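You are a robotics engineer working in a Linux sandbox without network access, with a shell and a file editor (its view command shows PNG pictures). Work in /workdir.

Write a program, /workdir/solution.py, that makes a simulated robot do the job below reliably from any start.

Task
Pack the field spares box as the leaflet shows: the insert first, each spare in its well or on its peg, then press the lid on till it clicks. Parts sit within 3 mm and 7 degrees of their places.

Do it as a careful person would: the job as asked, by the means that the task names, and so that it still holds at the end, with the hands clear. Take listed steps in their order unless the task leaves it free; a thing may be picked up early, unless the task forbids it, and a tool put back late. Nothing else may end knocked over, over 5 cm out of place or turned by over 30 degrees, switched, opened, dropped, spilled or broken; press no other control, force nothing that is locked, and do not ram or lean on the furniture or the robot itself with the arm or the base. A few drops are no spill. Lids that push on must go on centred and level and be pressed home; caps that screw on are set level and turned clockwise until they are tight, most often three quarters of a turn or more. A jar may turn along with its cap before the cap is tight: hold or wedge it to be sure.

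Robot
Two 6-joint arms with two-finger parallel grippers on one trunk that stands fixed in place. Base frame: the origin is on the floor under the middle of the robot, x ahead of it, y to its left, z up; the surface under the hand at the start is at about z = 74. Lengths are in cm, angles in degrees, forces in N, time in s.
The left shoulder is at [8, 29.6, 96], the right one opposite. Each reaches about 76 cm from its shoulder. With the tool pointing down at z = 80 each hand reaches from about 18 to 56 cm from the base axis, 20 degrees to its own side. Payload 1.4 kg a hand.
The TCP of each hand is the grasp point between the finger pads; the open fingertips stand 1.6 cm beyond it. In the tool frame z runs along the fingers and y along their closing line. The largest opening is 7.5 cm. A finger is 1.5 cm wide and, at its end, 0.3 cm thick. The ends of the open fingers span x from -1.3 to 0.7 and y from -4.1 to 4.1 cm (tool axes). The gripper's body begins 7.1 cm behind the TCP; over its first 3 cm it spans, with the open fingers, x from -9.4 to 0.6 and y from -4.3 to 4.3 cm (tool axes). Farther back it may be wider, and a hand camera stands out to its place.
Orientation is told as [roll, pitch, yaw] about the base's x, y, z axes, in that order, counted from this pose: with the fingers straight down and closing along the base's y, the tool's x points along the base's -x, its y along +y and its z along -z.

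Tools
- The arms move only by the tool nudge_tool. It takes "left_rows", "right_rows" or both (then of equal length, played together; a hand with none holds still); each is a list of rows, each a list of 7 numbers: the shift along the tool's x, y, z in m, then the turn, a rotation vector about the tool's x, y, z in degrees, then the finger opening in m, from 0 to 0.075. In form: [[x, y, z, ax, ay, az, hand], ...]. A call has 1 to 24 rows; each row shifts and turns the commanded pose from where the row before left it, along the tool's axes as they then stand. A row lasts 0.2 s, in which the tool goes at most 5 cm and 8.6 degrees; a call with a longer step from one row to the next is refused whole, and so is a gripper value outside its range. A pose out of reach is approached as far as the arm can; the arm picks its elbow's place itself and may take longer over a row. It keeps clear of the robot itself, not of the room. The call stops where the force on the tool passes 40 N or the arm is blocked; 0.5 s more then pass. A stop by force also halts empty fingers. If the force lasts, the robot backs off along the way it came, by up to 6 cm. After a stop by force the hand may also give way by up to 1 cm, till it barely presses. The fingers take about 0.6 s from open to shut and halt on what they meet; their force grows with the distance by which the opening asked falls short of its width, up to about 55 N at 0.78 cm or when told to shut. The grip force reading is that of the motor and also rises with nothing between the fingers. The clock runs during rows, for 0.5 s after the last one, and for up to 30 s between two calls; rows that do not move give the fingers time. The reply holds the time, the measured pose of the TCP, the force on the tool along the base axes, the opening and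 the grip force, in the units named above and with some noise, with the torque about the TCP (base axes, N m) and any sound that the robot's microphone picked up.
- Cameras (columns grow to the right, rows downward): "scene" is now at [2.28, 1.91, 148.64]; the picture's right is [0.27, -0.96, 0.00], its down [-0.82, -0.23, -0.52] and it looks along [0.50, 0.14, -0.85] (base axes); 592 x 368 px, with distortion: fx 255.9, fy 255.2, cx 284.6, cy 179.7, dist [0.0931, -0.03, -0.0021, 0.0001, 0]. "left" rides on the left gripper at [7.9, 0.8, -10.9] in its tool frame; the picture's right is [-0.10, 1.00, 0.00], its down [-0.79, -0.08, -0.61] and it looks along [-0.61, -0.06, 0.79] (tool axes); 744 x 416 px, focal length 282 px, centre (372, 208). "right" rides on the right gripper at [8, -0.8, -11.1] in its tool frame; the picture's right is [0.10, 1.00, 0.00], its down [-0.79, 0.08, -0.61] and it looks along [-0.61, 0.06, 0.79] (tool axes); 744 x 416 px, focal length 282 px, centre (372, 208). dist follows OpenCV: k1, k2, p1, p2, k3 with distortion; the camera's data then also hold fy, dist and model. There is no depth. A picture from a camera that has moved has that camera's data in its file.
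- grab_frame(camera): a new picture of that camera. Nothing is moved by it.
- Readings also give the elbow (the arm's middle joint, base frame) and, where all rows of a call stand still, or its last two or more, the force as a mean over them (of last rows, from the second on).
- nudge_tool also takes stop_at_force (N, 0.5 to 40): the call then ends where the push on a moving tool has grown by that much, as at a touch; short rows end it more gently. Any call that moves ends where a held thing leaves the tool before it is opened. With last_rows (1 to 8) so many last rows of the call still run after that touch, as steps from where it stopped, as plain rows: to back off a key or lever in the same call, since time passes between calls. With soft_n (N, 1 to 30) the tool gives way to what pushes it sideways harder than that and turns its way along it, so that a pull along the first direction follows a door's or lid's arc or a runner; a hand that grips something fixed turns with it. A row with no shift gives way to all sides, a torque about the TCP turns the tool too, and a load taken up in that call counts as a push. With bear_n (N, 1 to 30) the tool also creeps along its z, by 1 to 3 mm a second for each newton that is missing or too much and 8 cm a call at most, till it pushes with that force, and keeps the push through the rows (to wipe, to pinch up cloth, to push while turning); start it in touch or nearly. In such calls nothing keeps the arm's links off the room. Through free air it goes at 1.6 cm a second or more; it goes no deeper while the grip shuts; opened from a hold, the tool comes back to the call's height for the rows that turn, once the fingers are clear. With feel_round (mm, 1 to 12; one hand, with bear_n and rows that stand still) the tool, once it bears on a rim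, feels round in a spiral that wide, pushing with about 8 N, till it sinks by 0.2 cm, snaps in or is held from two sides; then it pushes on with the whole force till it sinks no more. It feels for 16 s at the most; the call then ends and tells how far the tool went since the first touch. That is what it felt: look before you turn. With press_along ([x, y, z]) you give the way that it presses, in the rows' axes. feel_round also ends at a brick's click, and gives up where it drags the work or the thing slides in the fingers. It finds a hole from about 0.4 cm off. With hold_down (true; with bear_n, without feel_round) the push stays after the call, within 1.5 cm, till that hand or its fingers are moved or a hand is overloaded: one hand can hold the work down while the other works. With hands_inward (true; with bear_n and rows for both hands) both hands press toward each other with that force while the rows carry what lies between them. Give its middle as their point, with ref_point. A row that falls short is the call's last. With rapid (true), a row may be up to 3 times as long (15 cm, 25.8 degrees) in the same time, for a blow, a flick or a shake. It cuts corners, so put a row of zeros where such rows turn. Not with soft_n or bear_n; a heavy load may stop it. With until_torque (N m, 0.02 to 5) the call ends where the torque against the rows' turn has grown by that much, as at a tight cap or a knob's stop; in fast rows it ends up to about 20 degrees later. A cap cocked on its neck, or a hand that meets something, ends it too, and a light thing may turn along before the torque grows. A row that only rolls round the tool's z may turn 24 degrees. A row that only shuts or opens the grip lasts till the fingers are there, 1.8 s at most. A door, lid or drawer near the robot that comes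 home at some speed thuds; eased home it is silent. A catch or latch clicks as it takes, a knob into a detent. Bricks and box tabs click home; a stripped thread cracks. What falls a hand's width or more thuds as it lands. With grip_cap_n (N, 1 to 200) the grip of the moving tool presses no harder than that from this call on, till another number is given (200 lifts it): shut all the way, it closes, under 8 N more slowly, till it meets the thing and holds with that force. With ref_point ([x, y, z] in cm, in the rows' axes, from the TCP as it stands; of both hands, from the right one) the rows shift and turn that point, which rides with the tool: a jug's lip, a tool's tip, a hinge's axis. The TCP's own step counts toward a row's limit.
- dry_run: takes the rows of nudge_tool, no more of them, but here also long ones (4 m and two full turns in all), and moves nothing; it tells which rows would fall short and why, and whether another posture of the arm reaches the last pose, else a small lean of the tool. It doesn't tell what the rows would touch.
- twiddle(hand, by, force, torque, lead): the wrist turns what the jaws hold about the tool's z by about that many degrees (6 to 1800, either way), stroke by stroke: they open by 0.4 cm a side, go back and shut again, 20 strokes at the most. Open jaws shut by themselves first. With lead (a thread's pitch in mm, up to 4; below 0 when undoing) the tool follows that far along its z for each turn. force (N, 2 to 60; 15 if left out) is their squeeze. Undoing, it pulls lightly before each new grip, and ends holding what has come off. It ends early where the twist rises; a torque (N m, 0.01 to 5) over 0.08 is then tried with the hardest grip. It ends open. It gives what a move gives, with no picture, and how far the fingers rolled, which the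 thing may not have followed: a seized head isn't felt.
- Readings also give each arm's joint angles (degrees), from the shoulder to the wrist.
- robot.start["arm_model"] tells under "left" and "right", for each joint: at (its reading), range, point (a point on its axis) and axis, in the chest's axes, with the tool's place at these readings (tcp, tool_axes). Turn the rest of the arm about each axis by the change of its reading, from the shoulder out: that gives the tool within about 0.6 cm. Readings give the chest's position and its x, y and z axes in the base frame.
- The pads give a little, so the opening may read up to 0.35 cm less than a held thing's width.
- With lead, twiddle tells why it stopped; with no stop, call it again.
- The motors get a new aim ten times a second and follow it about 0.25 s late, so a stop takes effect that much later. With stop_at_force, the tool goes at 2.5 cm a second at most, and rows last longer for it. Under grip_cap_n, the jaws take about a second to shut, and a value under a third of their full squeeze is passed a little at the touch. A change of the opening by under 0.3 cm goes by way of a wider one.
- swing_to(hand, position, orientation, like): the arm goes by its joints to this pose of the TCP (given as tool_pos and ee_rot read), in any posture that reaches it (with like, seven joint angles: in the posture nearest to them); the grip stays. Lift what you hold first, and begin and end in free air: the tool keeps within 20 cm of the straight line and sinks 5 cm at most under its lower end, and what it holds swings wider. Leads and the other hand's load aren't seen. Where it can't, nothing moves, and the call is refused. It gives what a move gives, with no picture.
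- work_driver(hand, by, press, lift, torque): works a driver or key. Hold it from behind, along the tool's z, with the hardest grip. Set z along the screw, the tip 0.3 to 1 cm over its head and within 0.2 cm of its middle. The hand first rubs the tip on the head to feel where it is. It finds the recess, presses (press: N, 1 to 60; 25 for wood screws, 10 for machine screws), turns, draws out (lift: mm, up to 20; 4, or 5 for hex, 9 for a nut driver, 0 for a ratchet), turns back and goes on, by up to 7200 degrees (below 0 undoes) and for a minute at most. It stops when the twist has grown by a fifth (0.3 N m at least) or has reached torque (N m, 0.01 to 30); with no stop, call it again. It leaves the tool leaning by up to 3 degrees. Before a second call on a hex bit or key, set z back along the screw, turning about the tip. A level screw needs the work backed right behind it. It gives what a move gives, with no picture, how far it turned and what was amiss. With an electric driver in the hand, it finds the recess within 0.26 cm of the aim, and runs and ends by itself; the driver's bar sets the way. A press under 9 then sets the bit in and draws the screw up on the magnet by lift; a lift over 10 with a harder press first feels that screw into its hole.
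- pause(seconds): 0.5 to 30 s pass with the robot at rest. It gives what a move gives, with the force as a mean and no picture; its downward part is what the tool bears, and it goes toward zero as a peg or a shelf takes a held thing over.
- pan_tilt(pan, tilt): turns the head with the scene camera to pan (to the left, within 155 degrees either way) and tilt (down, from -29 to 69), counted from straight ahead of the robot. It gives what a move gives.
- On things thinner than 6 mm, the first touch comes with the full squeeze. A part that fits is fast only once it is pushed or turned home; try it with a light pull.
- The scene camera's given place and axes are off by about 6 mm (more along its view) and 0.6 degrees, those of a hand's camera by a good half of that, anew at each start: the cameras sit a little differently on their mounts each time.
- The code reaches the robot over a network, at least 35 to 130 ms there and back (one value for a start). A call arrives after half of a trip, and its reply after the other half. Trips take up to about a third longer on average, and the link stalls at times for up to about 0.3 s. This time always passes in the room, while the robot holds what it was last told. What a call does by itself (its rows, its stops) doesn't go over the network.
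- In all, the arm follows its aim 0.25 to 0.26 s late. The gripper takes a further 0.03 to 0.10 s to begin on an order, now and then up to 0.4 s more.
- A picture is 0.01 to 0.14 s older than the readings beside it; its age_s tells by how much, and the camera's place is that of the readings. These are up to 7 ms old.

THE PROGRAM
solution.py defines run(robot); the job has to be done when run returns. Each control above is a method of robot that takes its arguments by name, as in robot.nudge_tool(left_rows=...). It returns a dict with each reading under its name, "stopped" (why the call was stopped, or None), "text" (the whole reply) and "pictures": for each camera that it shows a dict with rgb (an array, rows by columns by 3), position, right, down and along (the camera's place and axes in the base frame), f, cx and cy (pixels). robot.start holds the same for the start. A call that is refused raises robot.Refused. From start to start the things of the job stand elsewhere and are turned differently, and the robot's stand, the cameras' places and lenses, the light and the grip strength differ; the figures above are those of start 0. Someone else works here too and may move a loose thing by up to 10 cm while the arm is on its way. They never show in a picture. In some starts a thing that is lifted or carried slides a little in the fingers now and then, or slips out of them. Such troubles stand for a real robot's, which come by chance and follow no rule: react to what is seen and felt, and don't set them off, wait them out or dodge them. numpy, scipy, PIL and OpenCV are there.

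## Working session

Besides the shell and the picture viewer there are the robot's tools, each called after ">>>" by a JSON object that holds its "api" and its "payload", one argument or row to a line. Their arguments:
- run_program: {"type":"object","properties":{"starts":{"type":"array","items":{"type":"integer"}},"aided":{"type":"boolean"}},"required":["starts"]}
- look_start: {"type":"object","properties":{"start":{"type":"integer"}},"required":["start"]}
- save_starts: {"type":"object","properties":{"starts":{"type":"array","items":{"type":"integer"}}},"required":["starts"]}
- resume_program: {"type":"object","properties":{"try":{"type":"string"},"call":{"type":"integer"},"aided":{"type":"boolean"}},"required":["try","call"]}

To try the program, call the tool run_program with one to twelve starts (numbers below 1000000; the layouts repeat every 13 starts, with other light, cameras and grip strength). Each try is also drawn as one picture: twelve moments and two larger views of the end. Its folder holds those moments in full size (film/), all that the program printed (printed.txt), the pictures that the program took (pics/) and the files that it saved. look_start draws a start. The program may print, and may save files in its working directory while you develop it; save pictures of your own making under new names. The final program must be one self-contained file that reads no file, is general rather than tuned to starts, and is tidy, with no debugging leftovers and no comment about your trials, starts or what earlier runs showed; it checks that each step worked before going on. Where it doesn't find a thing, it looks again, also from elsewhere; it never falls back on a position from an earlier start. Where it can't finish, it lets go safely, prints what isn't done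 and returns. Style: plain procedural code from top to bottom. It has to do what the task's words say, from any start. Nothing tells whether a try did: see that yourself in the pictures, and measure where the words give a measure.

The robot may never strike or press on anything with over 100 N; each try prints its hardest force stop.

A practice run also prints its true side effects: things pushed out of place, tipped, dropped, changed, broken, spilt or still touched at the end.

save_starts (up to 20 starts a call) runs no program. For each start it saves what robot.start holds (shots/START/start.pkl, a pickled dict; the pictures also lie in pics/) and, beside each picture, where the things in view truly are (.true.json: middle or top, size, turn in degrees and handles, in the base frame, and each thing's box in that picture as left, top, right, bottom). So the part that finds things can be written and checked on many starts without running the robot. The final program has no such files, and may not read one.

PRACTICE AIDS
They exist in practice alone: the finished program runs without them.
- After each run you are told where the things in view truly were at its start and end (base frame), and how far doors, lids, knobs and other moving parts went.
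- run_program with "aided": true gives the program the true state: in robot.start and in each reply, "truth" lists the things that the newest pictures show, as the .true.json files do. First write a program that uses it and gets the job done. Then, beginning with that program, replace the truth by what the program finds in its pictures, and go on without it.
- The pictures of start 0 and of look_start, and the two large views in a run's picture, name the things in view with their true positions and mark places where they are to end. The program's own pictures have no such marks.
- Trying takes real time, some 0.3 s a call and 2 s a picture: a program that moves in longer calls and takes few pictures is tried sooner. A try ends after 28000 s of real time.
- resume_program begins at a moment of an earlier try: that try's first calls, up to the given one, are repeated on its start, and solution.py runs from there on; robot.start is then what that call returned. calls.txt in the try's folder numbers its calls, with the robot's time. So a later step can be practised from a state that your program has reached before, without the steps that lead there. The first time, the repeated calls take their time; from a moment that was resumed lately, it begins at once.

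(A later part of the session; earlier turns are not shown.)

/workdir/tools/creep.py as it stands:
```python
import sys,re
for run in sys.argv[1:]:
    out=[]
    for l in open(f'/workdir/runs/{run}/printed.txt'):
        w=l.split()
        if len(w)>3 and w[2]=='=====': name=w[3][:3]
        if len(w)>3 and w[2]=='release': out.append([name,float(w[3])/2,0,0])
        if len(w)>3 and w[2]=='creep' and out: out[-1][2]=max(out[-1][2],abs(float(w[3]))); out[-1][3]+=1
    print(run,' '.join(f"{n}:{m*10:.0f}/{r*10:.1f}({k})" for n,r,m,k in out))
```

>>> {"api": "run_program", "payload": {
  "starts": [15,16,18,19],
  "aided": true
}}

```text
start 15: the program ran to its end; ended at 1489 s after 1304 calls; force stops 0; side effects: none; picture: runs/027_start15/film.png
truly, at the start (base frame, cm): field spares box middle [52.3, 19.5, 76.9], turned -94.0 degrees; moulded insert middle [49.4, 44.8, 76.4], turned -86.0 degrees; starter cord reel middle [64.8, 23.1, 75.5], turned 13.0 degrees; fuel filter middle [38.3, 17.8, 75.8], turned -135.0 degrees; fuel filter middle [42.2, 18.8, 75.8], turned -38.0 degrees; mixing oil shot middle [43.7, -22.5, 76.0], turned -19.0 degrees; gear grease pot middle [39.0, -10.1, 75.6], turned -13.0 degrees; fuel primer middle [41.7, 24.8, 75.5], turned -148.0 degrees; rim sprocket middle [68.7, 9.6, 74.6], turned -173.0 degrees; long cover nut middle [55.3, -20.1, 74.8], turned 83.0 degrees; long cover nut middle [69.8, -11.8, 74.8], turned -168.0 degrees; spares box lid middle [63.3, 45.7, 75.7], turned -86.0 degrees; picking tray middle [54.5, -7.5, 74.6], turned -90.0 degrees; orange t-shirt middle [53.1, 67.4, 77.6], its own corners (two of the hem, then the upper outer ends) [[45.3, 72.0, 74.6], [62.2, 72.7, 74.7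], [58.3, 68.7, 74.6], [50.5, 66.8, 74.5]], the middle of its top edge [62.0, 63.9, 75.7], 18% lying open; lid tray middle [56.4, 45.3, 74.6], turned -86.0 degrees; t-shirt basket middle [53.0, 76.2, 77.0], turned 180.0 degrees
truly, at the end (base frame, cm): field spares box middle [52.2, 19.5, 76.9], turned -94.0 degrees; spares box lid middle [52.3, 19.5, 80.7], turned -94.0 degrees; lid tray middle [56.4, 45.3, 74.6], turned -86.0 degrees; orange t-shirt middle [53.1, 67.4, 77.6], its own corners (two of the hem, then the upper outer ends) [[45.3, 72.0, 74.6], [62.2, 72.7, 74.7], [58.3, 68.7, 74.6], [50.5, 66.8, 74.5]], the middle of its top edge [62.0, 63.9, 75.7], 18% lying open
 1.69  0.47 -0.33  0.05]
[1261 1432s] press 15 [0.0, 0.5, 13.6] [-0.12 -0.03 -0.43] [-0.03  5.15  2.36  0.49 -0.39  0.06]
[1262 1433s] press 18 [0.3, 0.3, 16.9] [-0.14  0.05 -0.45] [ 0.01  6.12  2.88  0.6  -0.46  0.07]
[1263 1434s] press 21 [-0.7, 0.0, 19.8] [-0.13  0.08 -0.44] [-0.04  7.07  3.5   0.69 -0.53  0.14]
[1264 1435s] press 24 [-1.3, 0.5, 23.3] [-0.17  0.02 -0.42] [-0.17  8.1   3.99  0.79 -0.67  0.12]
[1265 1437s] press 27 [-1.3, 1.3, 26.0] [-0.4  -0.   -0.58] [-0.16  9.11  4.09  0.93 -0.69  0.17]
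[1266 1438s] press 30 [-0.4, 0.1, 27.7] [-0.52  0.04 -1.03] [-0.07  9.39  5.11  0.7  -0.79  0.22]
[1267 1438s] TEXT stopped in row 3 (left hand): the arm was blocked (hand on something outside); the commanded pose is now the measured one ['stops so far: 7', 'stopped in row 3 (left hand): the arm was blocked (hand on something outside); the commanded pose is now the measured one']
Setback with the lid: stopped in row 3 (left hand): the arm was blocked (hand on something outside); the commanded pose is now the measured one
[1279 1454s] look scene box:90/1 lid:97/3
[1282 1462s] look left lef:70/0 lid:77/8
[1284 1464s] look left lef:70/0 lid:99/4
[1291 1471s] press 6 [-2.3, 0.1, 6.3] [ 0.02  0.05 -0.43] [-0.01  2.1   0.94  0.05 -0.12  0.04]
[1292 1472s] press 9 [-0.1, -1.5, 8.4] [-0.01  0.03 -0.42] [-0.14  3.14  1.42  0.18 -0.23  0.04]
[1293 1473s] press 12 [1.4, 0.5, 11.0] [-0.06  0.01 -0.43] [-0.19  4.18  1.81  0.41 -0.43  0.07]
[1294 1474s] press 15 [1.2, 0.6, 12.7] [-0.07  0.02 -0.42] [-0.06  5.06  2.57  0.41 -0.33  0.08]
[1295 1475s] press 18 [-0.3, 0.0, 17.0] [-0.08  0.03 -0.41] [-0.11  6.08  3.06  0.58 -0.48  0.11]
[1296 1477s] press 21 [-0.4, -0.4, 20.2] [-0.09  0.1  -0.41] [-0.02  7.04  3.6   0.69 -0.53  0.15]
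[1297 1478s] press 24 [-0.6, 0.3, 23.2] [-0.19  0.01 -0.48] [-0.25  8.    4.04  0.81 -0.69  0.13]
[1298 1479s] press 27 [-2.0, 0.3, 25.6] [-0.25 -0.01 -0.65] [-0.13  8.72  4.77  0.75 -0.69  0.2 ]
[1299 1480s] press 30 [-3.1, 0.8, 27.8] [-0.44 -0.01 -1.03] [-0.16  9.55  5.06  0.72 -0.79  0.23]
[1300 1480s] TEXT stopped in row 3 (left hand): the arm was blocked (hand on something outside); the commanded pose is now the measured one ['stops so far: 8', 'stopped in row 3 (left hand): the arm was blocked (hand on something outside); the commanded pose is now the measured one']
Setback with the lid: stopped in row 3 (left hand): the arm was blocked (hand on something outside); the commanded pose is now the measured one
The lid is not pressed home.

start 16: the program ran to its end; ended at 1109 s after 971 calls; force stops 0; side effects: none; picture: runs/027_start16/film.png
truly, at the start (base frame, cm): field spares box middle [44.5, 17.0, 76.9], turned 37.0 degrees; moulded insert middle [49.9, 44.6, 76.4], turned -93.0 degrees; starter cord reel middle [34.8, -12.0, 75.5], turned -99.0 degrees; fuel filter middle [55.1, -21.8, 75.8], turned 55.0 degrees; fuel filter middle [57.1, -13.0, 76.2], turned 79.0 degrees; mixing oil shot middle [46.3, -10.4, 76.4], turned -52.0 degrees; gear grease pot middle [68.0, 11.9, 75.6], turned -155.0 degrees; fuel primer middle [67.1, -23.7, 75.5], turned 60.0 degrees; rim sprocket middle [38.9, -1.7, 74.6], turned 167.0 degrees; long cover nut middle [49.3, -22.8, 74.8], turned -55.0 degrees; long cover nut middle [47.7, -28.8, 74.8], turned -59.0 degrees; spares box lid middle [63.8, 43.9, 75.7], turned -93.0 degrees; picking tray middle [54.5, -7.5, 74.6], turned -90.0 degrees
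truly, at the end (base frame, cm): field spares box middle [44.9, 17.2, 76.9], turned 36.0 degrees; spares box lid middle [44.9, 17.2, 80.6], turned -144.0 degrees; lid tray middle [56.9, 44.3, 74.6], turned -93.0 degrees; orange t-shirt middle [53.1, 67.4, 77.6], its own corners (two of the hem, then the upper outer ends) [[45.3, 72.0, 74.6], [62.2, 72.7, 74.7], [58.3, 68.7, 74.6], [50.5, 66.8, 74.5]], the middle of its top edge [62.0, 63.9, 75.7], 18% lying open
5mm z0.3 t0, sprocket 1.2mm z1.5 t0, nut 1.3mm z1.5 t0, nut 1.1mm z1.5 t0, lid z74.4 t0
[890 1021s] ===== lid left 36 90 cost 4.8 open 7.5 [64.02 44.28 74.38] -> box [44.76 17.6  79.16]
[893 1026s] look left lef:90/0 lid:109/4
[897 1030s] look left lef:80/0 lid:98/7
[903 1035s] look left lef:80/0 lid:89/5
[905 1037s] grasp [-0.33  0.26 -0.31  0.12 -0.24 -0.09] true [63.8, 43.9] z74.4 yaw-93.0 tilt0 | est [64.02 44.27 74.38] yaw86.7 tilt0.1
[906 1038s] gripped 5.94 6.0 55.4
[909 1042s] look left lid:88/0
[909 1042s] lifted [-0.09  0.2  -0.43  0.27 -0.22 -0.47] true [63.5, 43.8] z81.5 yaw-93.0 tilt1 | est [63.74 44.14 81.81] yaw86.2 tilt1.1
[909 1042s] CHECKPOINT held
[912 1047s] look left lid:99/2 nut:100/1 nut:109/1
[914 1050s] look left lid:99/1 fil:73/2 nut:109/1 nut:99/0
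[921 1057s] look left box:90/0 lid:99/0
[925 1061s] inched miss 0.26 [ 1.43 -0.13  3.58  0.21  0.15 -0.07] lag [ 0.27 -1.25 -0.84 -0.82 -0.57  0.44] 
[926 1061s] look left box:90/1 lid:99/0
[926 1061s] lined miss 0.32 [ 1.47 -0.46  3.32  0.21  0.16 -0.1 ] lag [ 0.27 -1.25 -0.84 -0.82 -0.57  0.44] 
[926 1061s] CHECKPOINT hover
[937 1070s] dipped miss 2.55 [ 0.5  -0.76 -3.96  0.28  1.01 -0.17] lag [ 0.23  2.51 -0.57 -0.58 -0.45  0.45] F [-5.1, 1.3, 5.8] 
[937 1070s] release 1.5
[940 1073s] creep 0.03 0.02
[941 1074s] creep 0.06 0.00
[942 1075s] creep 0.11 0.33
[943 1076s] creep -0.07 0.81
[945 1077s] look left lef:90/0 lid:109/3
[945 1077s] rests [ 0.12  0.06  1.32  0.04 -0.06  0.11] true [44.9, 17.2] z79.3 yaw-144.0 tilt0 | est [44.82 17.69 79.29] yaw35.6 tilt0.1
[945 1077s] CHECKPOINT done
[948 1081s] look left lef:70/0 lid:109/4
[951 1084s] look left lef:70/0 lid:99/1
[959 1091s] press 6 [-1.4, 0.0, 4.4] [ 0.   -0.18 -0.42] [0.06 1.47 0.71 0.28 0.15 0.2 ]
[960 1092s] press 9 [0.8, 0.1, 6.6] [-0.01 -0.26 -0.43] [-0.04  2.31  1.22  0.35  0.09  0.1 ]
[961 1094s] press 12 [0.8, -1.2, 8.8] [-0.02 -0.21 -0.43] [0.13 3.21 1.65 0.41 0.1  0.14]
[962 1095s] press 15 [-0.4, -0.4, 10.4] [ 0.02 -0.15 -0.45] [0.15 3.97 2.27 0.44 0.07 0.18]
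[963 1096s] press 18 [-0.7, -0.5, 14.0] [ 0.02 -0.14 -0.45] [0.09 4.89 2.72 0.49 0.09 0.17]
[964 1097s] press 21 [1.0, -0.3, 17.5] [-0.01 -0.14 -0.48] [0.06 5.72 3.19 0.53 0.07 0.15]
[965 1097s] TEXT None ['heard: snap']
[965 1098s] press 24 [0.7, 0.9, 19.4] [-0.   -0.19 -0.6 ] [0.01 6.4  3.74 0.69 0.08 0.14]
[966 1100s] press 27 [0.4, 0.0, 23.1] [-0.09 -0.21 -0.64] [0.   7.45 4.12 0.57 0.06 0.13]
[969 1103s] look left lef:70/0 lid:109/6
The lid has clicked home.

start 18: the program ran to its end; ended at 1445 s after 1309 calls; force stops 0; side effects: none; picture: runs/027_start18/film.png
truly, at the start (base frame, cm): field spares box middle [38.7, 17.2, 76.9], turned 32.0 degrees; moulded insert middle [50.0, 43.3, 76.4], turned -94.0 degrees; starter cord reel middle [49.8, -22.5, 75.5], turned 124.0 degrees; fuel filter middle [54.2, 11.9, 75.8], turned -134.0 degrees; fuel filter middle [46.5, -10.9, 76.2], turned 21.0 degrees; mixing oil shot middle [58.7, 5.1, 76.0], turned 38.0 degrees; gear grease pot middle [33.0, 2.3, 75.6], turned 180.0 degrees; fuel primer middle [51.6, -8.2, 75.9], turned 22.0 degrees; rim sprocket middle [67.1, 8.6, 74.6], turned -28.0 degrees; long cover nut middle [68.8, -17.8, 74.8], turned -168.0 degrees; long cover nut middle [44.0, -21.4, 74.8], turned -8.0 degrees; spares box lid middle [63.8, 42.4, 75.7], turned -94.0 degrees; lid tray middle [57.0, 42.8, 74.6], turned -94.0 degrees; picking tray middle [54.5, -7.5, 74.6], turned -90.0 degrees
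truly, at the end (base frame, cm): field spares box middle [39.3, 17.8, 76.9], turned 31.0 degrees; spares box lid middle [39.3, 17.8, 80.6], turned -150.0 degrees; orange t-shirt middle [53.1, 67.4, 77.6], its own corners (two of the hem, then the upper outer ends) [[45.3, 72.0, 74.6], [62.2, 72.7, 74.7], [58.3, 68.7, 74.6], [50.5, 66.8, 74.5]], the middle of its top edge [61.9, 64.0, 75.7], 18% lying open; lid tray middle [57.0, 42.8, 74.6], turned -94.0 degrees
hed miss 0.61 [ 2.96 -0.53  5.25  0.16 -0.2  -0.11] lag [-0.2  -0.17 -0.17 -0.88  0.16  0.46] 
[1244 1381s] look left box:102/7 lid:108/1
[1244 1381s] lined miss 1.48 [ 3.51  0.02  4.71  0.13 -0.29  0.01] lag [-0.2  -0.17 -0.17 -0.88  0.16  0.46] 
[1248 1384s] inched miss 0.50 [ 2.55 -0.42  4.56  0.17 -0.15 -0.07] lag [ 0.38 -0.18 -0.16  0.02  0.16  0.44] 
[1249 1384s] look left box:103/5 lid:97/0
[1249 1384s] lined miss 1.16 [ 3.09 -0.13  4.4   0.18 -0.24 -0.02] lag [ 0.38 -0.18 -0.16  0.03  0.16  0.44] 
[1259 1393s] inched miss 0.95 [ 3.41 -0.93  5.61  0.13 -0.28 -0.1 ] lag [ 0.41 -0.15 -0.64  0.03  0.18  0.43] 
[1260 1393s] look left box:103/4 lid:98/0
[1260 1393s] lined miss 1.49 [ 3.75 -0.63  5.02  0.13 -0.36 -0.05] lag [ 0.41 -0.15 -0.64  0.03  0.18  0.43] 
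[1263 1396s] inched miss 0.40 [ 1.9  -0.1   3.84  0.21 -0.1  -0.05] lag [ 0.42 -0.16 -0.27  0.06  0.16  0.45] 
[1264 1396s] look left box:104/3 lid:97/0
[1264 1396s] lined miss 0.35 [ 2.11 -0.33  3.98  0.21 -0.13 -0.04] lag [ 0.42 -0.16 -0.27  0.06  0.16  0.45] 
[1264 1396s] CHECKPOINT hover
[1275 1405s] dipped miss 1.74 [-0.04  0.05 -3.31  0.45  0.93 -0.06] lag [ 0.43  2.54 -0.19  0.36  0.19  0.44] F [-4.5, 1.5, 5.4] 
[1275 1405s] release 1.5
[1278 1409s] creep -0.09 0.04
[1279 1410s] creep 0.07 0.18
[1280 1411s] creep 0.10 0.74
[1281 1411s] creep -0.21 1.18
[1283 1413s] look left lef:80/0 lid:107/4
[1283 1413s] rests [ 0.07  0.07  1.59 -0.04 -0.3   0.  ] true [39.3, 17.8] z79.3 yaw-149.0 tilt0 | est [39.23 17.33 79.29] yaw30.5 tilt0.1
[1283 1413s] CHECKPOINT done
[1286 1416s] look left lef:60/0 lid:93/3
[1288 1418s] look left lef:70/0 lid:94/4
[1296 1426s] press 6 [-0.3, -0.1, 5.9] [ 0.04  0.04 -0.43] [0.09 1.21 0.73 0.19 0.16 0.15]
[1297 1428s] press 9 [0.4, -0.2, 5.3] [-0.03 -0.11 -0.42] [-0.18  2.03  1.14  0.37  0.28 -0.02]
[1298 1429s] press 12 [-0.9, -0.3, 8.7] [-0.07 -0.12 -0.45] [0.04 2.72 1.62 0.54 0.39 0.03]
[1299 1430s] press 15 [-0.1, 0.5, 10.1] [-0.07 -0.11 -0.44] [0.09 3.49 2.13 0.65 0.48 0.01]
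[1300 1431s] press 18 [-0.1, 0.5, 12.1] [-0.07 -0.1  -0.47] [ 0.06  4.14  2.66  0.78  0.52 -0.01]
[1301 1432s] press 21 [-0.4, 0.5, 16.2] [-0.09 -0.08 -0.49] [ 0.09  4.96  3.05  0.97  0.66 -0.03]
[1302 1432s] TEXT None ['heard: snap']
[1302 1434s] press 24 [0.6, -0.4, 20.9] [-0.08 -0.11 -0.61] [ 0.04  5.52  3.52  1.3   0.76 -0.06]
[1303 1435s] press 27 [1.2, 0.2, 22.3] [-0.21 -0.07 -0.69] [ 0.07  6.43  3.86  1.23  0.86 -0.09]
[1306 1438s] look left lef:60/0 lid:93/5
The lid has clicked home.

start 19: the program ran to its end; ended at 1013 s after 928 calls; force stops 0; side effects: none; picture: runs/027_start19/film.png
truly, at the start (base frame, cm): field spares box middle [58.3, 22.2, 76.9], turned 1.0 degrees; moulded insert middle [50.0, 51.9, 76.4], turned -91.0 degrees; starter cord reel middle [45.5, -20.5, 75.5], turned -110.0 degrees; fuel filter middle [59.7, 32.5, 75.8], turned -84.0 degrees; fuel filter middle [41.7, 23.3, 75.8], turned 16.0 degrees; mixing oil shot middle [38.4, 19.0, 76.0], turned -96.0 degrees; gear grease pot middle [35.2, -7.6, 75.6], turned 92.0 degrees; fuel primer middle [50.4, 11.0, 75.5], turned 97.0 degrees; rim sprocket middle [39.1, 0.9, 74.6], turned -163.0 degrees; long cover nut middle [44.9, 18.6, 74.8], turned -33.0 degrees; long cover nut middle [42.3, 11.9, 74.8], turned 81.0 degrees; spares box lid middle [63.9, 51.6, 75.7], turned -91.0 degrees; picking tray middle [54.5, -2.5, 74.6], turned -90.0 degrees; lid tray middle [57.0, 51.8, 74.6], turned -91.0 degrees
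truly, at the end (base frame, cm): field spares box middle [58.2, 22.2, 76.9], turned 1.0 degrees; spares box lid middle [58.2, 22.2, 80.6], turned -178.0 degrees; lid tray middle [57.0, 51.8, 74.6], turned -91.0 degrees; orange t-shirt middle [53.1, 72.4, 77.6], its own corners (two of the hem, then the upper outer ends) [[45.3, 77.0, 74.6], [62.2, 77.7, 74.7], [58.3, 73.7, 74.6], [50.5, 71.8, 74.5]], the middle of its top edge [62.0, 68.9, 75.7], 18% lying open
5s] look left lef:70/0 lid:109/2
[844 928s] look left lef:80/0 lid:109/11
[846 930s] grasp [-0.26 -0.24  0.87  0.02 -0.1  -0.17] true [28.5, -9.7] z74.0 yaw136.0 tilt0 | est [ 28.11 -10.64  73.98] yaw-44.9 tilt0.1
[847 931s] gripped 1.34 1.35 60.1
[850 934s] look left lid:108/6
[850 934s] lifted [ 0.19  0.    1.44  0.18 -0.   -0.06] true [28.4, -9.5] z82.8 yaw136.0 tilt0 | est [ 28.11 -10.53  82.89] yaw-44.9 tilt0.3
[850 934s] CHECKPOINT held
[853 941s] look left lid:98/3
[855 944s] look left box:109/2 lid:98/2
[858 948s] look left lid:98/1
[877 964s] inched miss 1.17 [ 3.15  0.14  6.99 -0.01 -0.37  0.05] lag [-0.23 -0.05 -0.31  0.04  0.42 -0.25] 
[878 964s] look left lid:108/1
[878 964s] lined miss 0.98 [ 2.9   0.05  6.65  0.   -0.29 -0.01] lag [-0.23 -0.05 -0.31  0.04  0.42 -0.25] 
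[880 966s] inched miss 0.37 [ 1.47 -0.5   5.5   0.13 -0.08 -0.08] lag [ 0.29  0.01 -0.31  0.11  0.31 -0.28] 
[881 966s] look left lid:108/0
[881 966s] lined miss 0.27 [ 1.55 -0.44  5.56  0.13 -0.08 -0.06] lag [ 0.29  0.01 -0.31  0.11  0.31 -0.28] 
[881 966s] CHECKPOINT hover
[890 973s] dipped miss 1.27 [-0.42  0.82 -4.36  0.28  0.75 -0.05] lag [ 0.39  2.6  -0.64  0.56  0.31 -0.18] F [-5.2, 1.2, 2.8] 
[890 973s] release 2.0
[893 977s] creep -0.09 0.03
[894 977s] creep -0.07 -0.04
[895 978s] creep -0.07 -0.06
[896 979s] creep 0.06 -0.03
[897 980s] creep 0.04 0.60
[898 981s] creep 0.06 0.88
[899 982s] creep 0.08 1.06
[900 982s] creep 0.04 1.20
[902 983s] look left lef:70/0 lid:108/2
[902 983s] rests [-0.02 -0.04  1.09 -0.02  0.05 -0.02] true [58.3, 22.2] z79.3 yaw-178.0 tilt0 | est [58.42 20.9  79.3 ] yaw0.7 tilt0.2
[902 983s] CHECKPOINT done
[905 986s] look left lef:80/0 lid:98/1
[907 988s] look left lef:80/0 lid:108/7
[917 997s] press 6 [0.8, -0.8, 5.9] [-0.31  0.14 -0.42] [ 0.14  1.93  1.17  1.92  0.17 -0.05]
[918 998s] press 9 [1.8, -0.9, 6.9] [-0.34  0.16 -0.45] [ 0.02  3.09  1.62  3.12  0.24 -0.09]
[919 999s] press 12 [0.6, 0.0, 9.2] [-0.37  0.15 -0.48] [-0.03  4.12  2.37  4.04  0.35 -0.16]
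[920 1000s] press 15 [0.8, -0.3, 12.1] [-0.43  0.29 -0.51] [ 0.15  5.3   2.89  5.02  0.47 -0.2 ]
[921 1002s] press 18 [-0.1, 0.2, 15.6] [-0.53  0.25 -0.57] [-0.08  6.31  3.64  5.84  0.51 -0.21]
[922 1002s] TEXT None ['heard: snap']
[922 1003s] press 21 [0.1, -0.3, 17.2] [-0.55  0.39 -0.7 ] [ 0.13  7.43  3.98  7.18  0.6  -0.16]
[923 1004s] press 24 [0.6, 0.0, 19.5] [-0.72  0.25 -0.85] [-0.17  8.51  4.65  7.86  0.74 -0.31]
[926 1007s] look left lef:80/0 lid:108/5
The lid has clicked home.
```

```bash
cd /workdir; export OMP_NUM_THREADS=1 OPENBLAS_NUM_THREADS=1; python3 tools/sum.py 027_start15 027_start16 027_start18 027_start19 | cut -c1-260; grep -h CONTENTS runs/027_start{15,16,18,19}/printed.txt; python3 tools/creep.py 027_start{15,16,18,19}
```

```text
## 027_start15
  22 insert l16 c0.9 (50,45)>box w3.36 calls 147 L7 D5 
 169 pot l36 c6.1 (39,-10)>ins w3.47 calls 67 L1 D1 
 236 oil r0 c4.9 (44,-22)>Non w2.46 calls 42  
 278 oil l24 c1.9 (33,-5)>ins w2.46 calls 72 L1 D1 
 350 reel l36 c7.9 (65,24)>ins w4.09 calls 68 L1 D1 
 418 primer l8 c0.5 (42,25)>ins w2.07 calls 52 L2 D1 
 470 filter 1 l0 c3.6 (39,18)>ins w1.38 calls 72 L2 D1 
 542 filter 2 l16 c7.1 (43,19)>ins w1.4 calls 56 L1 D1 
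 598 nut 1 r24 c9.2 (56,-20)>Non w1.61 calls 52  
 650 nut 1 l0 c4.9 (33,5)>ins w1.61 calls 58 L1 D1 
 708 nut 2 r51 c9.0 (70,-11)>Non w1.56 calls 55  
 763 nut 2 l0 c3.8 (33,5)>ins w1.59 calls 62 L1 D1 
 825 sprocket l55 c26.4 (69,10)>Non w3.1 calls 50  
 875 sprocket l24 c4.5 (38,-5)>ins w3.15 calls 62 L1 D1 
 937 lid l36 c5.5 (64,46)>box w5.93 calls 363 L2 D1 ['heard: snap'] | stopped in row 3 (left hand): the arm was blocked (hand on something o | !! stopped in row 3 (left hand): the arm was blocked (hand on something outside); the comm | stopped in row 1 (left h
## 027_start16
  24 insert l8 c0.6 (50,45)>box w3.36 calls 70 L3 D1 
  94 pot l57 c7.0 (68,12)>Non w3.5 calls 48  
 142 pot l-8 c1.9 (27,5)>ins w3.47 calls 70 L1 D1 
 212 oil l30 c3.4 (46,-10)>ins w2.44 calls 82 L1 D1 
 294 reel l36 c5.8 (34,-11)>ins w4.09 calls 61 L2 D1 
 355 primer r42 c4.6 (67,-24)>Non w2.07 calls 49  
 404 primer l8 c0.4 (28,5)>ins w2.07 calls 63 L1 D1 
 467 filter 1 r30 c7.7 (57,-13)>Non w1.4 calls 54  
 521 filter 1 l-8 c3.8 (28,-0)>ins w1.37 calls 65 L1 D1 
 586 filter 2 r16 c7.6 (55,-22)>Non w1.37 calls 50  
 636 filter 2 l0 c4.4 (33,0)>ins w1.4 calls 66 L1 D1 
 702 nut 1 r36 c7.4 (47,-29)>ins w1.6 calls 59 L1 D1 
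 761 nut 2 r24 c7.3 (49,-23)>ins w1.6 calls 56 L1 D1 
 817 sprocket l16 c3.1 (39,-1)>ins w3.22 calls 73 L2 D1 
 890 lid l36 c4.8 (64,44)>box w5.94 calls 79 L1 D1 ['heard: snap'] | The lid has clicked home.
## 027_start18
  23 insert l8 c0.4 (50,43)>box w3.36 calls 45 L1 D1 
  68 pot l-8 c1.9 (33,2)>ins w3.5 calls 53 L1 D1 
 121 oil l30 c3.5 (58,4)>ins w2.48 calls 77 L2 D1 
 198 reel r8 c9.1 (49,-23)>Non w4.09 calls 46  
 244 reel l36 c6.3 (27,-20)>ins w4.09 calls 64 L1 D1 
 308 primer r24 c3.7 (51,-9)>Non w2.06 calls 37  
 345 primer l8 c0.4 (38,0)>ins w2.06 calls 55 L1 D1 
 400 filter 1 l30 c5.5 (46,-11)>ins w1.36 calls 56 L1 D1 
 456 filter 2 l16 c6.1 (54,11)>ins w1.36 calls 52 L1 D1 
 508 nut 1 r24 c6.9 (44,-22)>ins w1.61 calls 75 L3 D1 
 583 nut 2 r51 c7.0 (69,-18)>Non w1.57 calls 43  
 626 nut 1 l8 c10.0 (34,18)>ins w1.61 calls 48 L1 D1 
 674 nut 2 l0 c2.2 (33,0)>ins w1.57 calls 65 L1 D1 
 739 sprocket l42 c8.8 (67,8)>Non w3.11 calls 38  
 777 sprocket l8 c3.4 (38,-0)>ins w3.18 calls 363 L20 D12 !! it would not go into its place
1140 sprocket l16 c3.5 (39,-0)>ins w3.18 calls 59 L1 D1 
1199 lid l30 c4.3 (64,42)>box w5.95 calls 107 L4 D1 ['heard: snap'] | The lid has clicked home.
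## 027_start19
  24 insert l24 c3.3 (51,51)>box w0.96 calls 64 L2 D1 
  88 pot l-8 c4.4 (35,-8)>ins w3.49 calls 94 L3 D1 
 182 oil l30 c4.7 (38,18)>ins w2.46 calls 87 L1 D1 
 269 reel l47 c8.2 (45,-22)>ins w4.1 calls 65 L2 D1 
 334 primer l16 c6.8 (50,10)>ins w2.08 calls 109 L3 D1 
 443 filter 1 l36 c9.3 (60,31)>ins w1.38 calls 85 L4 D1 
 528 filter 2 l24 c6.9 (42,22)>ins w1.38 calls 63 L1 D1 
 591 nut 1 l16 c4.1 (42,11)>ins w1.6 calls 60 L1 D1 
 651 nut 2 l0 c7.2 (45,17)>ins calls 22  !! it is not where it was | FOUNDnut 2 1.31
 673 nut 2 l8 c3.2 (40,25)>ins w1.6 calls 49 L1 D1 
 722 sprocket l0 c4.8 (39,-0)>ins w3.2 calls 62 L2 D1 
 784 lid l47 c9.8 (64,50)>Non w5.92 calls 52  
 836 lid l16 c4.9 (28,-11)>box w1.34 calls 90 L2 D1 ['heard: snap'] | The lid has clicked home.
[937 1056s] CONTENTS box z74.0 t0, insert z74.4 t0, reel 0.2mm z0.3 t0, filter 0.9mm z0.3 t0, filter 0.8mm z0.3 t0, oil 1.0mm z0.3 t0, pot 0.2mm z0.3 t0, primer 0.8mm z0.3 t0, sprocket 0.9mm z1.5 t0, nut 0.8mm z1.5 t0, nut 0.6mm z1.5 t0, lid z74.4 t0
[890 1021s] CONTENTS box z74.0 t0, insert z74.4 t0, reel 1.4mm z0.3 t0, filter 0.6mm z0.3 t0, filter 0.5mm z0.3 t0, oil 1.2mm z0.3 t0, pot 1.2mm z0.3 t0, primer 0.5mm z0.3 t0, sprocket 1.2mm z1.5 t0, nut 1.3mm z1.5 t0, nut 1.1mm z1.5 t0, lid z74.4 t0
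[1199 1332s] CONTENTS box z74.0 t0, insert z74.4 t0, reel 1.0mm z0.3 t0, filter 0.2mm z0.3 t0, filter 1.0mm z0.3 t0, oil 0.1mm z0.3 t0, pot 0.3mm z0.3 t0, primer 0.1mm z0.3 t0, sprocket 0.6mm z1.5 t0, nut 1.2mm z1.5 t0, nut 0.9mm z1.5 t0, lid z74.4 t0
[784 853s] CONTENTS box z74.0 t0, insert z74.4 t0, reel 1.2mm z0.3 t0, filter 1.5mm z0.3 t0, filter 1.3mm z0.3 t0, oil 0.4mm z0.3 t0, pot 1.1mm z0.3 t0, primer 0.3mm z0.3 t0, sprocket 0.2mm z1.5 t0, nut 1.4mm z1.5 t0, nut 1.2mm z1.5 t0, lid z74.4 t0
[836 916s] CONTENTS box z74.0 t0, insert z74.4 t0, reel 1.2mm z0.3 t0, filter 1.5mm z0.3 t0, filter 1.3mm z0.3 t0, oil 0.4mm z0.3 t0, pot 1.1mm z0.3 t0, primer 0.3mm z0.3 t0, sprocket 0.2mm z1.5 t0, nut 1.4mm z1.5 t0, nut 1.2mm z1.5 t0, lid z74.0 t0
027_start15 ins:1/10.0(7) pot:2/3.5(7) oil:0/10.0(9) oil:1/10.0(10) ree:2/3.5(6) pri:1/10.0(4) fil:2/3.5(9) fil:2/5.0(9) nut:3/10.0(5) nut:1/3.5(8) nut:1/10.0(3) nut:1/3.5(7) spr:1/10.0(2) spr:0/3.5(5) lid:1/7.5(4)
027_start16 ins:1/10.0(7) pot:3/10.0(5) pot:2/5.0(8) oil:2/10.0(9) ree:2/3.5(6) pri:1/10.0(3) pri:2/10.0(5) fil:1/10.0(7) fil:2/5.0(10) fil:1/10.0(7) fil:1/5.0(10) nut:0/8.0(6) nut:2/3.5(6) spr:1/3.5(5) lid:1/7.5(4)
027_start18 ins:2/10.0(8) pot:1/5.0(7) oil:2/10.0(9) ree:0/10.0(6) ree:1/3.5(7) pri:0/10.0(5) pri:2/10.0(3) fil:1/5.0(7) fil:2/3.5(8) nut:2/3.5(12) nut:2/10.0(4) nut:1/3.5(5) nut:1/3.5(5) spr:2/10.0(3) spr:0/10.0(4) spr:1/3.5(4) lid:2/7.5(4)
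027_start19 ins:1/10.0(7) pot:6/8.0(6) oil:3/8.0(11) ree:1/6.5(7) pri:1/10.0(1) fil:3/8.0(7) fil:0/5.0(9) nut:1/3.5(7) nut:1/3.5(7) spr:2/3.5(6) lid:6/7.5(5) lid:1/10.0(8)
```

```bash
cd /workdir; awk '/===== lid/{f=1} f' runs/027_start15/printed.txt | cut -c1-220 | head -75
```

```text
[937 1056s] ===== lid left 36 90 cost 5.5 open 7.5 [63.73 46.21 74.39] -> box [52.44 20.07 79.2 ]
[940 1061s] look left lef:80/0 lid:98/3
[943 1064s] look left lef:80/0 lid:98/11
[946 1067s] look left lef:80/0 lid:78/7
[952 1072s] grasp [-0.01  0.22  0.37  0.02 -0.    0.36] true [63.3, 45.7] z74.4 yaw-86.0 tilt0 | est [63.75 46.21 74.39] yaw93.9 tilt0.2
[953 1074s] gripped 5.93 6.0 58.1
[956 1077s] look left lid:88/0
[956 1077s] lifted [-0.09 -0.08  0.21 -0.09  0.37  0.24] true [62.9, 45.6] z82.2 yaw-86.0 tilt0 | est [63.62 46.15 82.26] yaw93.7 tilt0.5
[956 1077s] CHECKPOINT held
[959 1082s] look left lid:78/2
[961 1085s] look left lid:77/0 ins:99/1
[964 1089s] look left lid:77/0
[971 1096s] inched miss 0.88 [ 0.5  -1.03  2.17  0.09  0.02  0.06] lag [-0.41 -0.23 -0.01 -1.01  0.65 -0.4 ] 
[972 1096s] look left lid:77/1
[972 1096s] lined miss 0.89 [ 0.47 -1.04  2.17  0.09  0.04  0.05] lag [-0.41 -0.23 -0.01 -1.01  0.65 -0.4 ] 
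[975 1099s] inched miss 0.32 [ 1.15 -0.27  2.85  0.1   0.06  0.17] lag [-0.31 -0.25 -0.77 -0.22  0.64 -0.41] 
[976 1099s] look left box:100/4 lid:77/0
[976 1099s] lined miss 0.65 [ 0.28 -0.43  2.6   0.1   0.08  0.08] lag [-0.31 -0.25 -0.77 -0.22  0.64 -0.41] 
[976 1099s] CHECKPOINT hover
[986 1109s] dipped miss 2.18 [ 0.41  0.19 -4.8   0.27  0.61  0.12] lag [-0.27  2.62 -0.57  0.16  0.63 -0.37] F [-4.8, 1.6, 4.1] 
[986 1109s] release 1.5
[988 1110s] TEXT None ['heard: snap']
[989 1112s] creep -0.07 -0.02
[990 1113s] creep -0.02 0.00
[991 1114s] creep -0.01 0.52
[992 1114s] creep -0.03 0.69
[994 1116s] look left lef:80/0 lid:86/3
[994 1116s] rests [ 0.09 -0.05  1.03  0.42 -0.12  0.03] true [52.1, 19.6] z79.3 yaw-94.0 tilt0 | est [52.5  20.13 79.3 ] yaw85.9 tilt0.0
[994 1116s] CHECKPOINT done
[997 1120s] look left lef:70/0 lid:87/7
[999 1122s] look left lef:70/0 lid:88/3
[1007 1130s] press 6 [1.7, -0.6, 7.2] [ 0.01  0.03 -0.45] [ 0.07  1.72  0.94  0.21 -0.1   0.04]
[1008 1132s] press 9 [2.5, -1.3, 7.9] [-0.    0.01 -0.43] [-0.06  2.65  1.64  0.3  -0.17  0.04]
[1009 1133s] press 12 [1.0, 0.2, 10.5] [-0.02 -0.   -0.43] [-0.06  3.6   2.2   0.43 -0.26  0.08]
[1010 1134s] press 15 [1.9, -1.3, 14.2] [-0.07 -0.05 -0.41] [-0.09  4.64  2.67  0.58 -0.3   0.04]
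[1011 1135s] press 18 [0.9, 1.0, 16.3] [-0.07 -0.02 -0.4 ] [ 0.02  5.56  3.31  0.69 -0.31  0.09]
[1012 1136s] press 21 [-0.5, 0.9, 18.5] [-0.12 -0.14 -0.4 ] [-0.2   6.56  3.81  0.84 -0.46  0.11]
[1013 1138s] press 24 [1.1, 0.5, 20.9] [-0.24 -0.06 -0.52] [ 0.04  7.51  4.14  0.97 -0.46  0.16]
[1014 1139s] press 27 [0.2, 1.4, 25.4] [-0.32 -0.02 -0.57] [-0.02  8.54  4.64  1.03 -0.6   0.12]
[1015 1140s] press 30 [-1.7, -0.9, 27.4] [-0.38  0.07 -0.84] [ 0.06  9.05  5.51  0.89 -0.59  0.27]
[1016 1141s] press 33 [-0.2, 0.1, 30.3] [-0.45  0.06 -1.02] [-0.08 10.19  5.85  0.81 -0.73  0.2 ]
[1017 1141s] TEXT stopped in row 3 (left hand): the arm was blocked (hand on something outside); the commanded pose is now the measured one ['stops so far: 1', 'stopped in row 3 (left hand): the arm was blocked (hand on 
Setback with the lid: stopped in row 3 (left hand): the arm was blocked (hand on something outside); the commanded pose is now the measured one
[1029 1157s] look scene box:90/1 lid:97/23
[1032 1165s] look left lef:70/0 lid:99/6
[1034 1167s] look left lef:70/0 lid:88/2
[1054 1185s] press 6 [-2.7, 0.0, 6.0] [-0.29  0.08 -0.41] [ 0.07  1.76  0.78  0.1  -0.1  -0.04]
[1055 1186s] press 9 [-2.7, 0.0, 6.3] [-0.3   0.09 -0.41] [-0.03  2.79  1.19  0.23 -0.2   0.04]
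[1056 1187s] press 12 [-1.1, -0.1, 9.3] [-0.37  0.02 -0.4 ] [-0.12  3.89  1.56  0.38 -0.25  0.  ]
[1057 1188s] press 15 [-1.7, -0.4, 11.0] [-0.39 -0.08 -0.4 ] [-0.17  4.74  2.28  0.45 -0.38  0.1 ]
[1058 1190s] press 18 [-1.5, 0.8, 15.3] [-0.4  -0.05 -0.4 ] [ 0.01  5.72  2.79  0.51 -0.42  0.07]
[1059 1191s] press 21 [-0.4, 1.5, 18.6] [-0.43 -0.04 -0.4 ] [-0.02  6.73  3.27  0.6  -0.47  0.12]
[1060 1192s] press 24 [-1.9, 0.8, 19.6] [-0.43  0.02 -0.39] [ 0.03  7.65  3.91  0.62 -0.57  0.15]
[1061 1193s] press 27 [-1.9, -0.4, 24.3] [-0.46  0.06 -0.39] [ 0.01  8.66  4.35  0.73 -0.65  0.14]
[1062 1194s] press 30 [-2.2, 0.4, 26.5] [-0.73  0.12 -0.87] [-0.04  9.21  4.58  0.79 -0.71  0.18]
[1063 1196s] press 33 [-3.5, 0.4, 29.6] [-0.77  0.09 -1.  ] [-0.09 10.33  5.41  0.23 -0.82  0.25]
[1064 1196s] TEXT stopped in row 1 (left hand): the arm was blocked (hand on something outside); the commanded pose is now the measured one ['stops so far: 2', 'stopped in row 1 (left hand): the arm was blocked (hand on 
Setback with the lid: stopped in row 1 (left hand): the arm was blocked (hand on something outside); the commanded pose is now the measured one
[1076 1211s] look scene box:90/1 lid:97/7
[1079 1219s] look left lef:70/0 lid:87/4
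[1087 1226s] look left lef:70/0 lid:88/3
[1105 1242s] press 6 [-2.1, 0.4, 5.6] [-0.09  0.04 -0.42] [ 0.07  1.87  0.59  0.27 -0.07  0.03]
[1106 1243s] press 9 [-0.3, 0.1, 6.6] [-0.1   0.08 -0.42] [ 0.04  2.83  1.17  0.33 -0.18  0.02]
[1107 1244s] press 12 [-2.1, 0.1, 8.6] [-0.15 -0.02 -0.41] [-0.15  3.82  1.71  0.43 -0.33  0.02]
[1108 1245s] press 15 [-2.1, 1.0, 12.1] [-0.17 -0.02 -0.41] [ 0.01  4.81  2.19  0.61 -0.27  0.06]
[1109 1246s] press 18 [-2.0, -0.1, 14.8] [-0.18 -0.01 -0.4 ] [ 0.03  5.79  2.76  0.71 -0.28  0.06]
[1110 1248s] press 21 [-0.1, -0.2, 18.0] [-0.21  0.01 -0.4 ] [ 0.03  6.83  3.16  0.92 -0.39  0.08]
[1111 1249s] press 24 [0.5, -0.2, 22.4] [-0.28 -0.09 -0.42] [-0.17  7.72  3.81  0.94 -0.54  0.09]
[1112 1250s] press 27 [-0.7, 0.3, 24.7] [-0.42  0.05 -0.55] [ 0.15  8.67  4.13  1.   -0.5   0.13]
[1113 1251s] press 30 [-1.0, 0.6, 26.9] [-0.53  0.06 -0.82] [-0.03  9.36  4.79  0.93 -0.62  0.15]
[1114 1252s] press 33 [-0.9, -0.8, 29.9] [-0.6   0.03 -0.99] [-0.03 10.33  5.43  0.67 -0.63  0.15]
[1115 1252s] TEXT stopped in row 3 (left hand): the arm was blocked (hand on something outside); the commanded pose is now the measured one ['stops so far: 3', 'stopped in row 3 (left hand): the arm was blocked (hand on 
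Setback with the lid: stopped in row 3 (left hand): the arm was blocked (hand on something outside); the commanded pose is now the measured one
[1127 1268s] look scene box:90/1 lid:97/4
[1130 1276s] look left lef:70/0 lid:87/6
```

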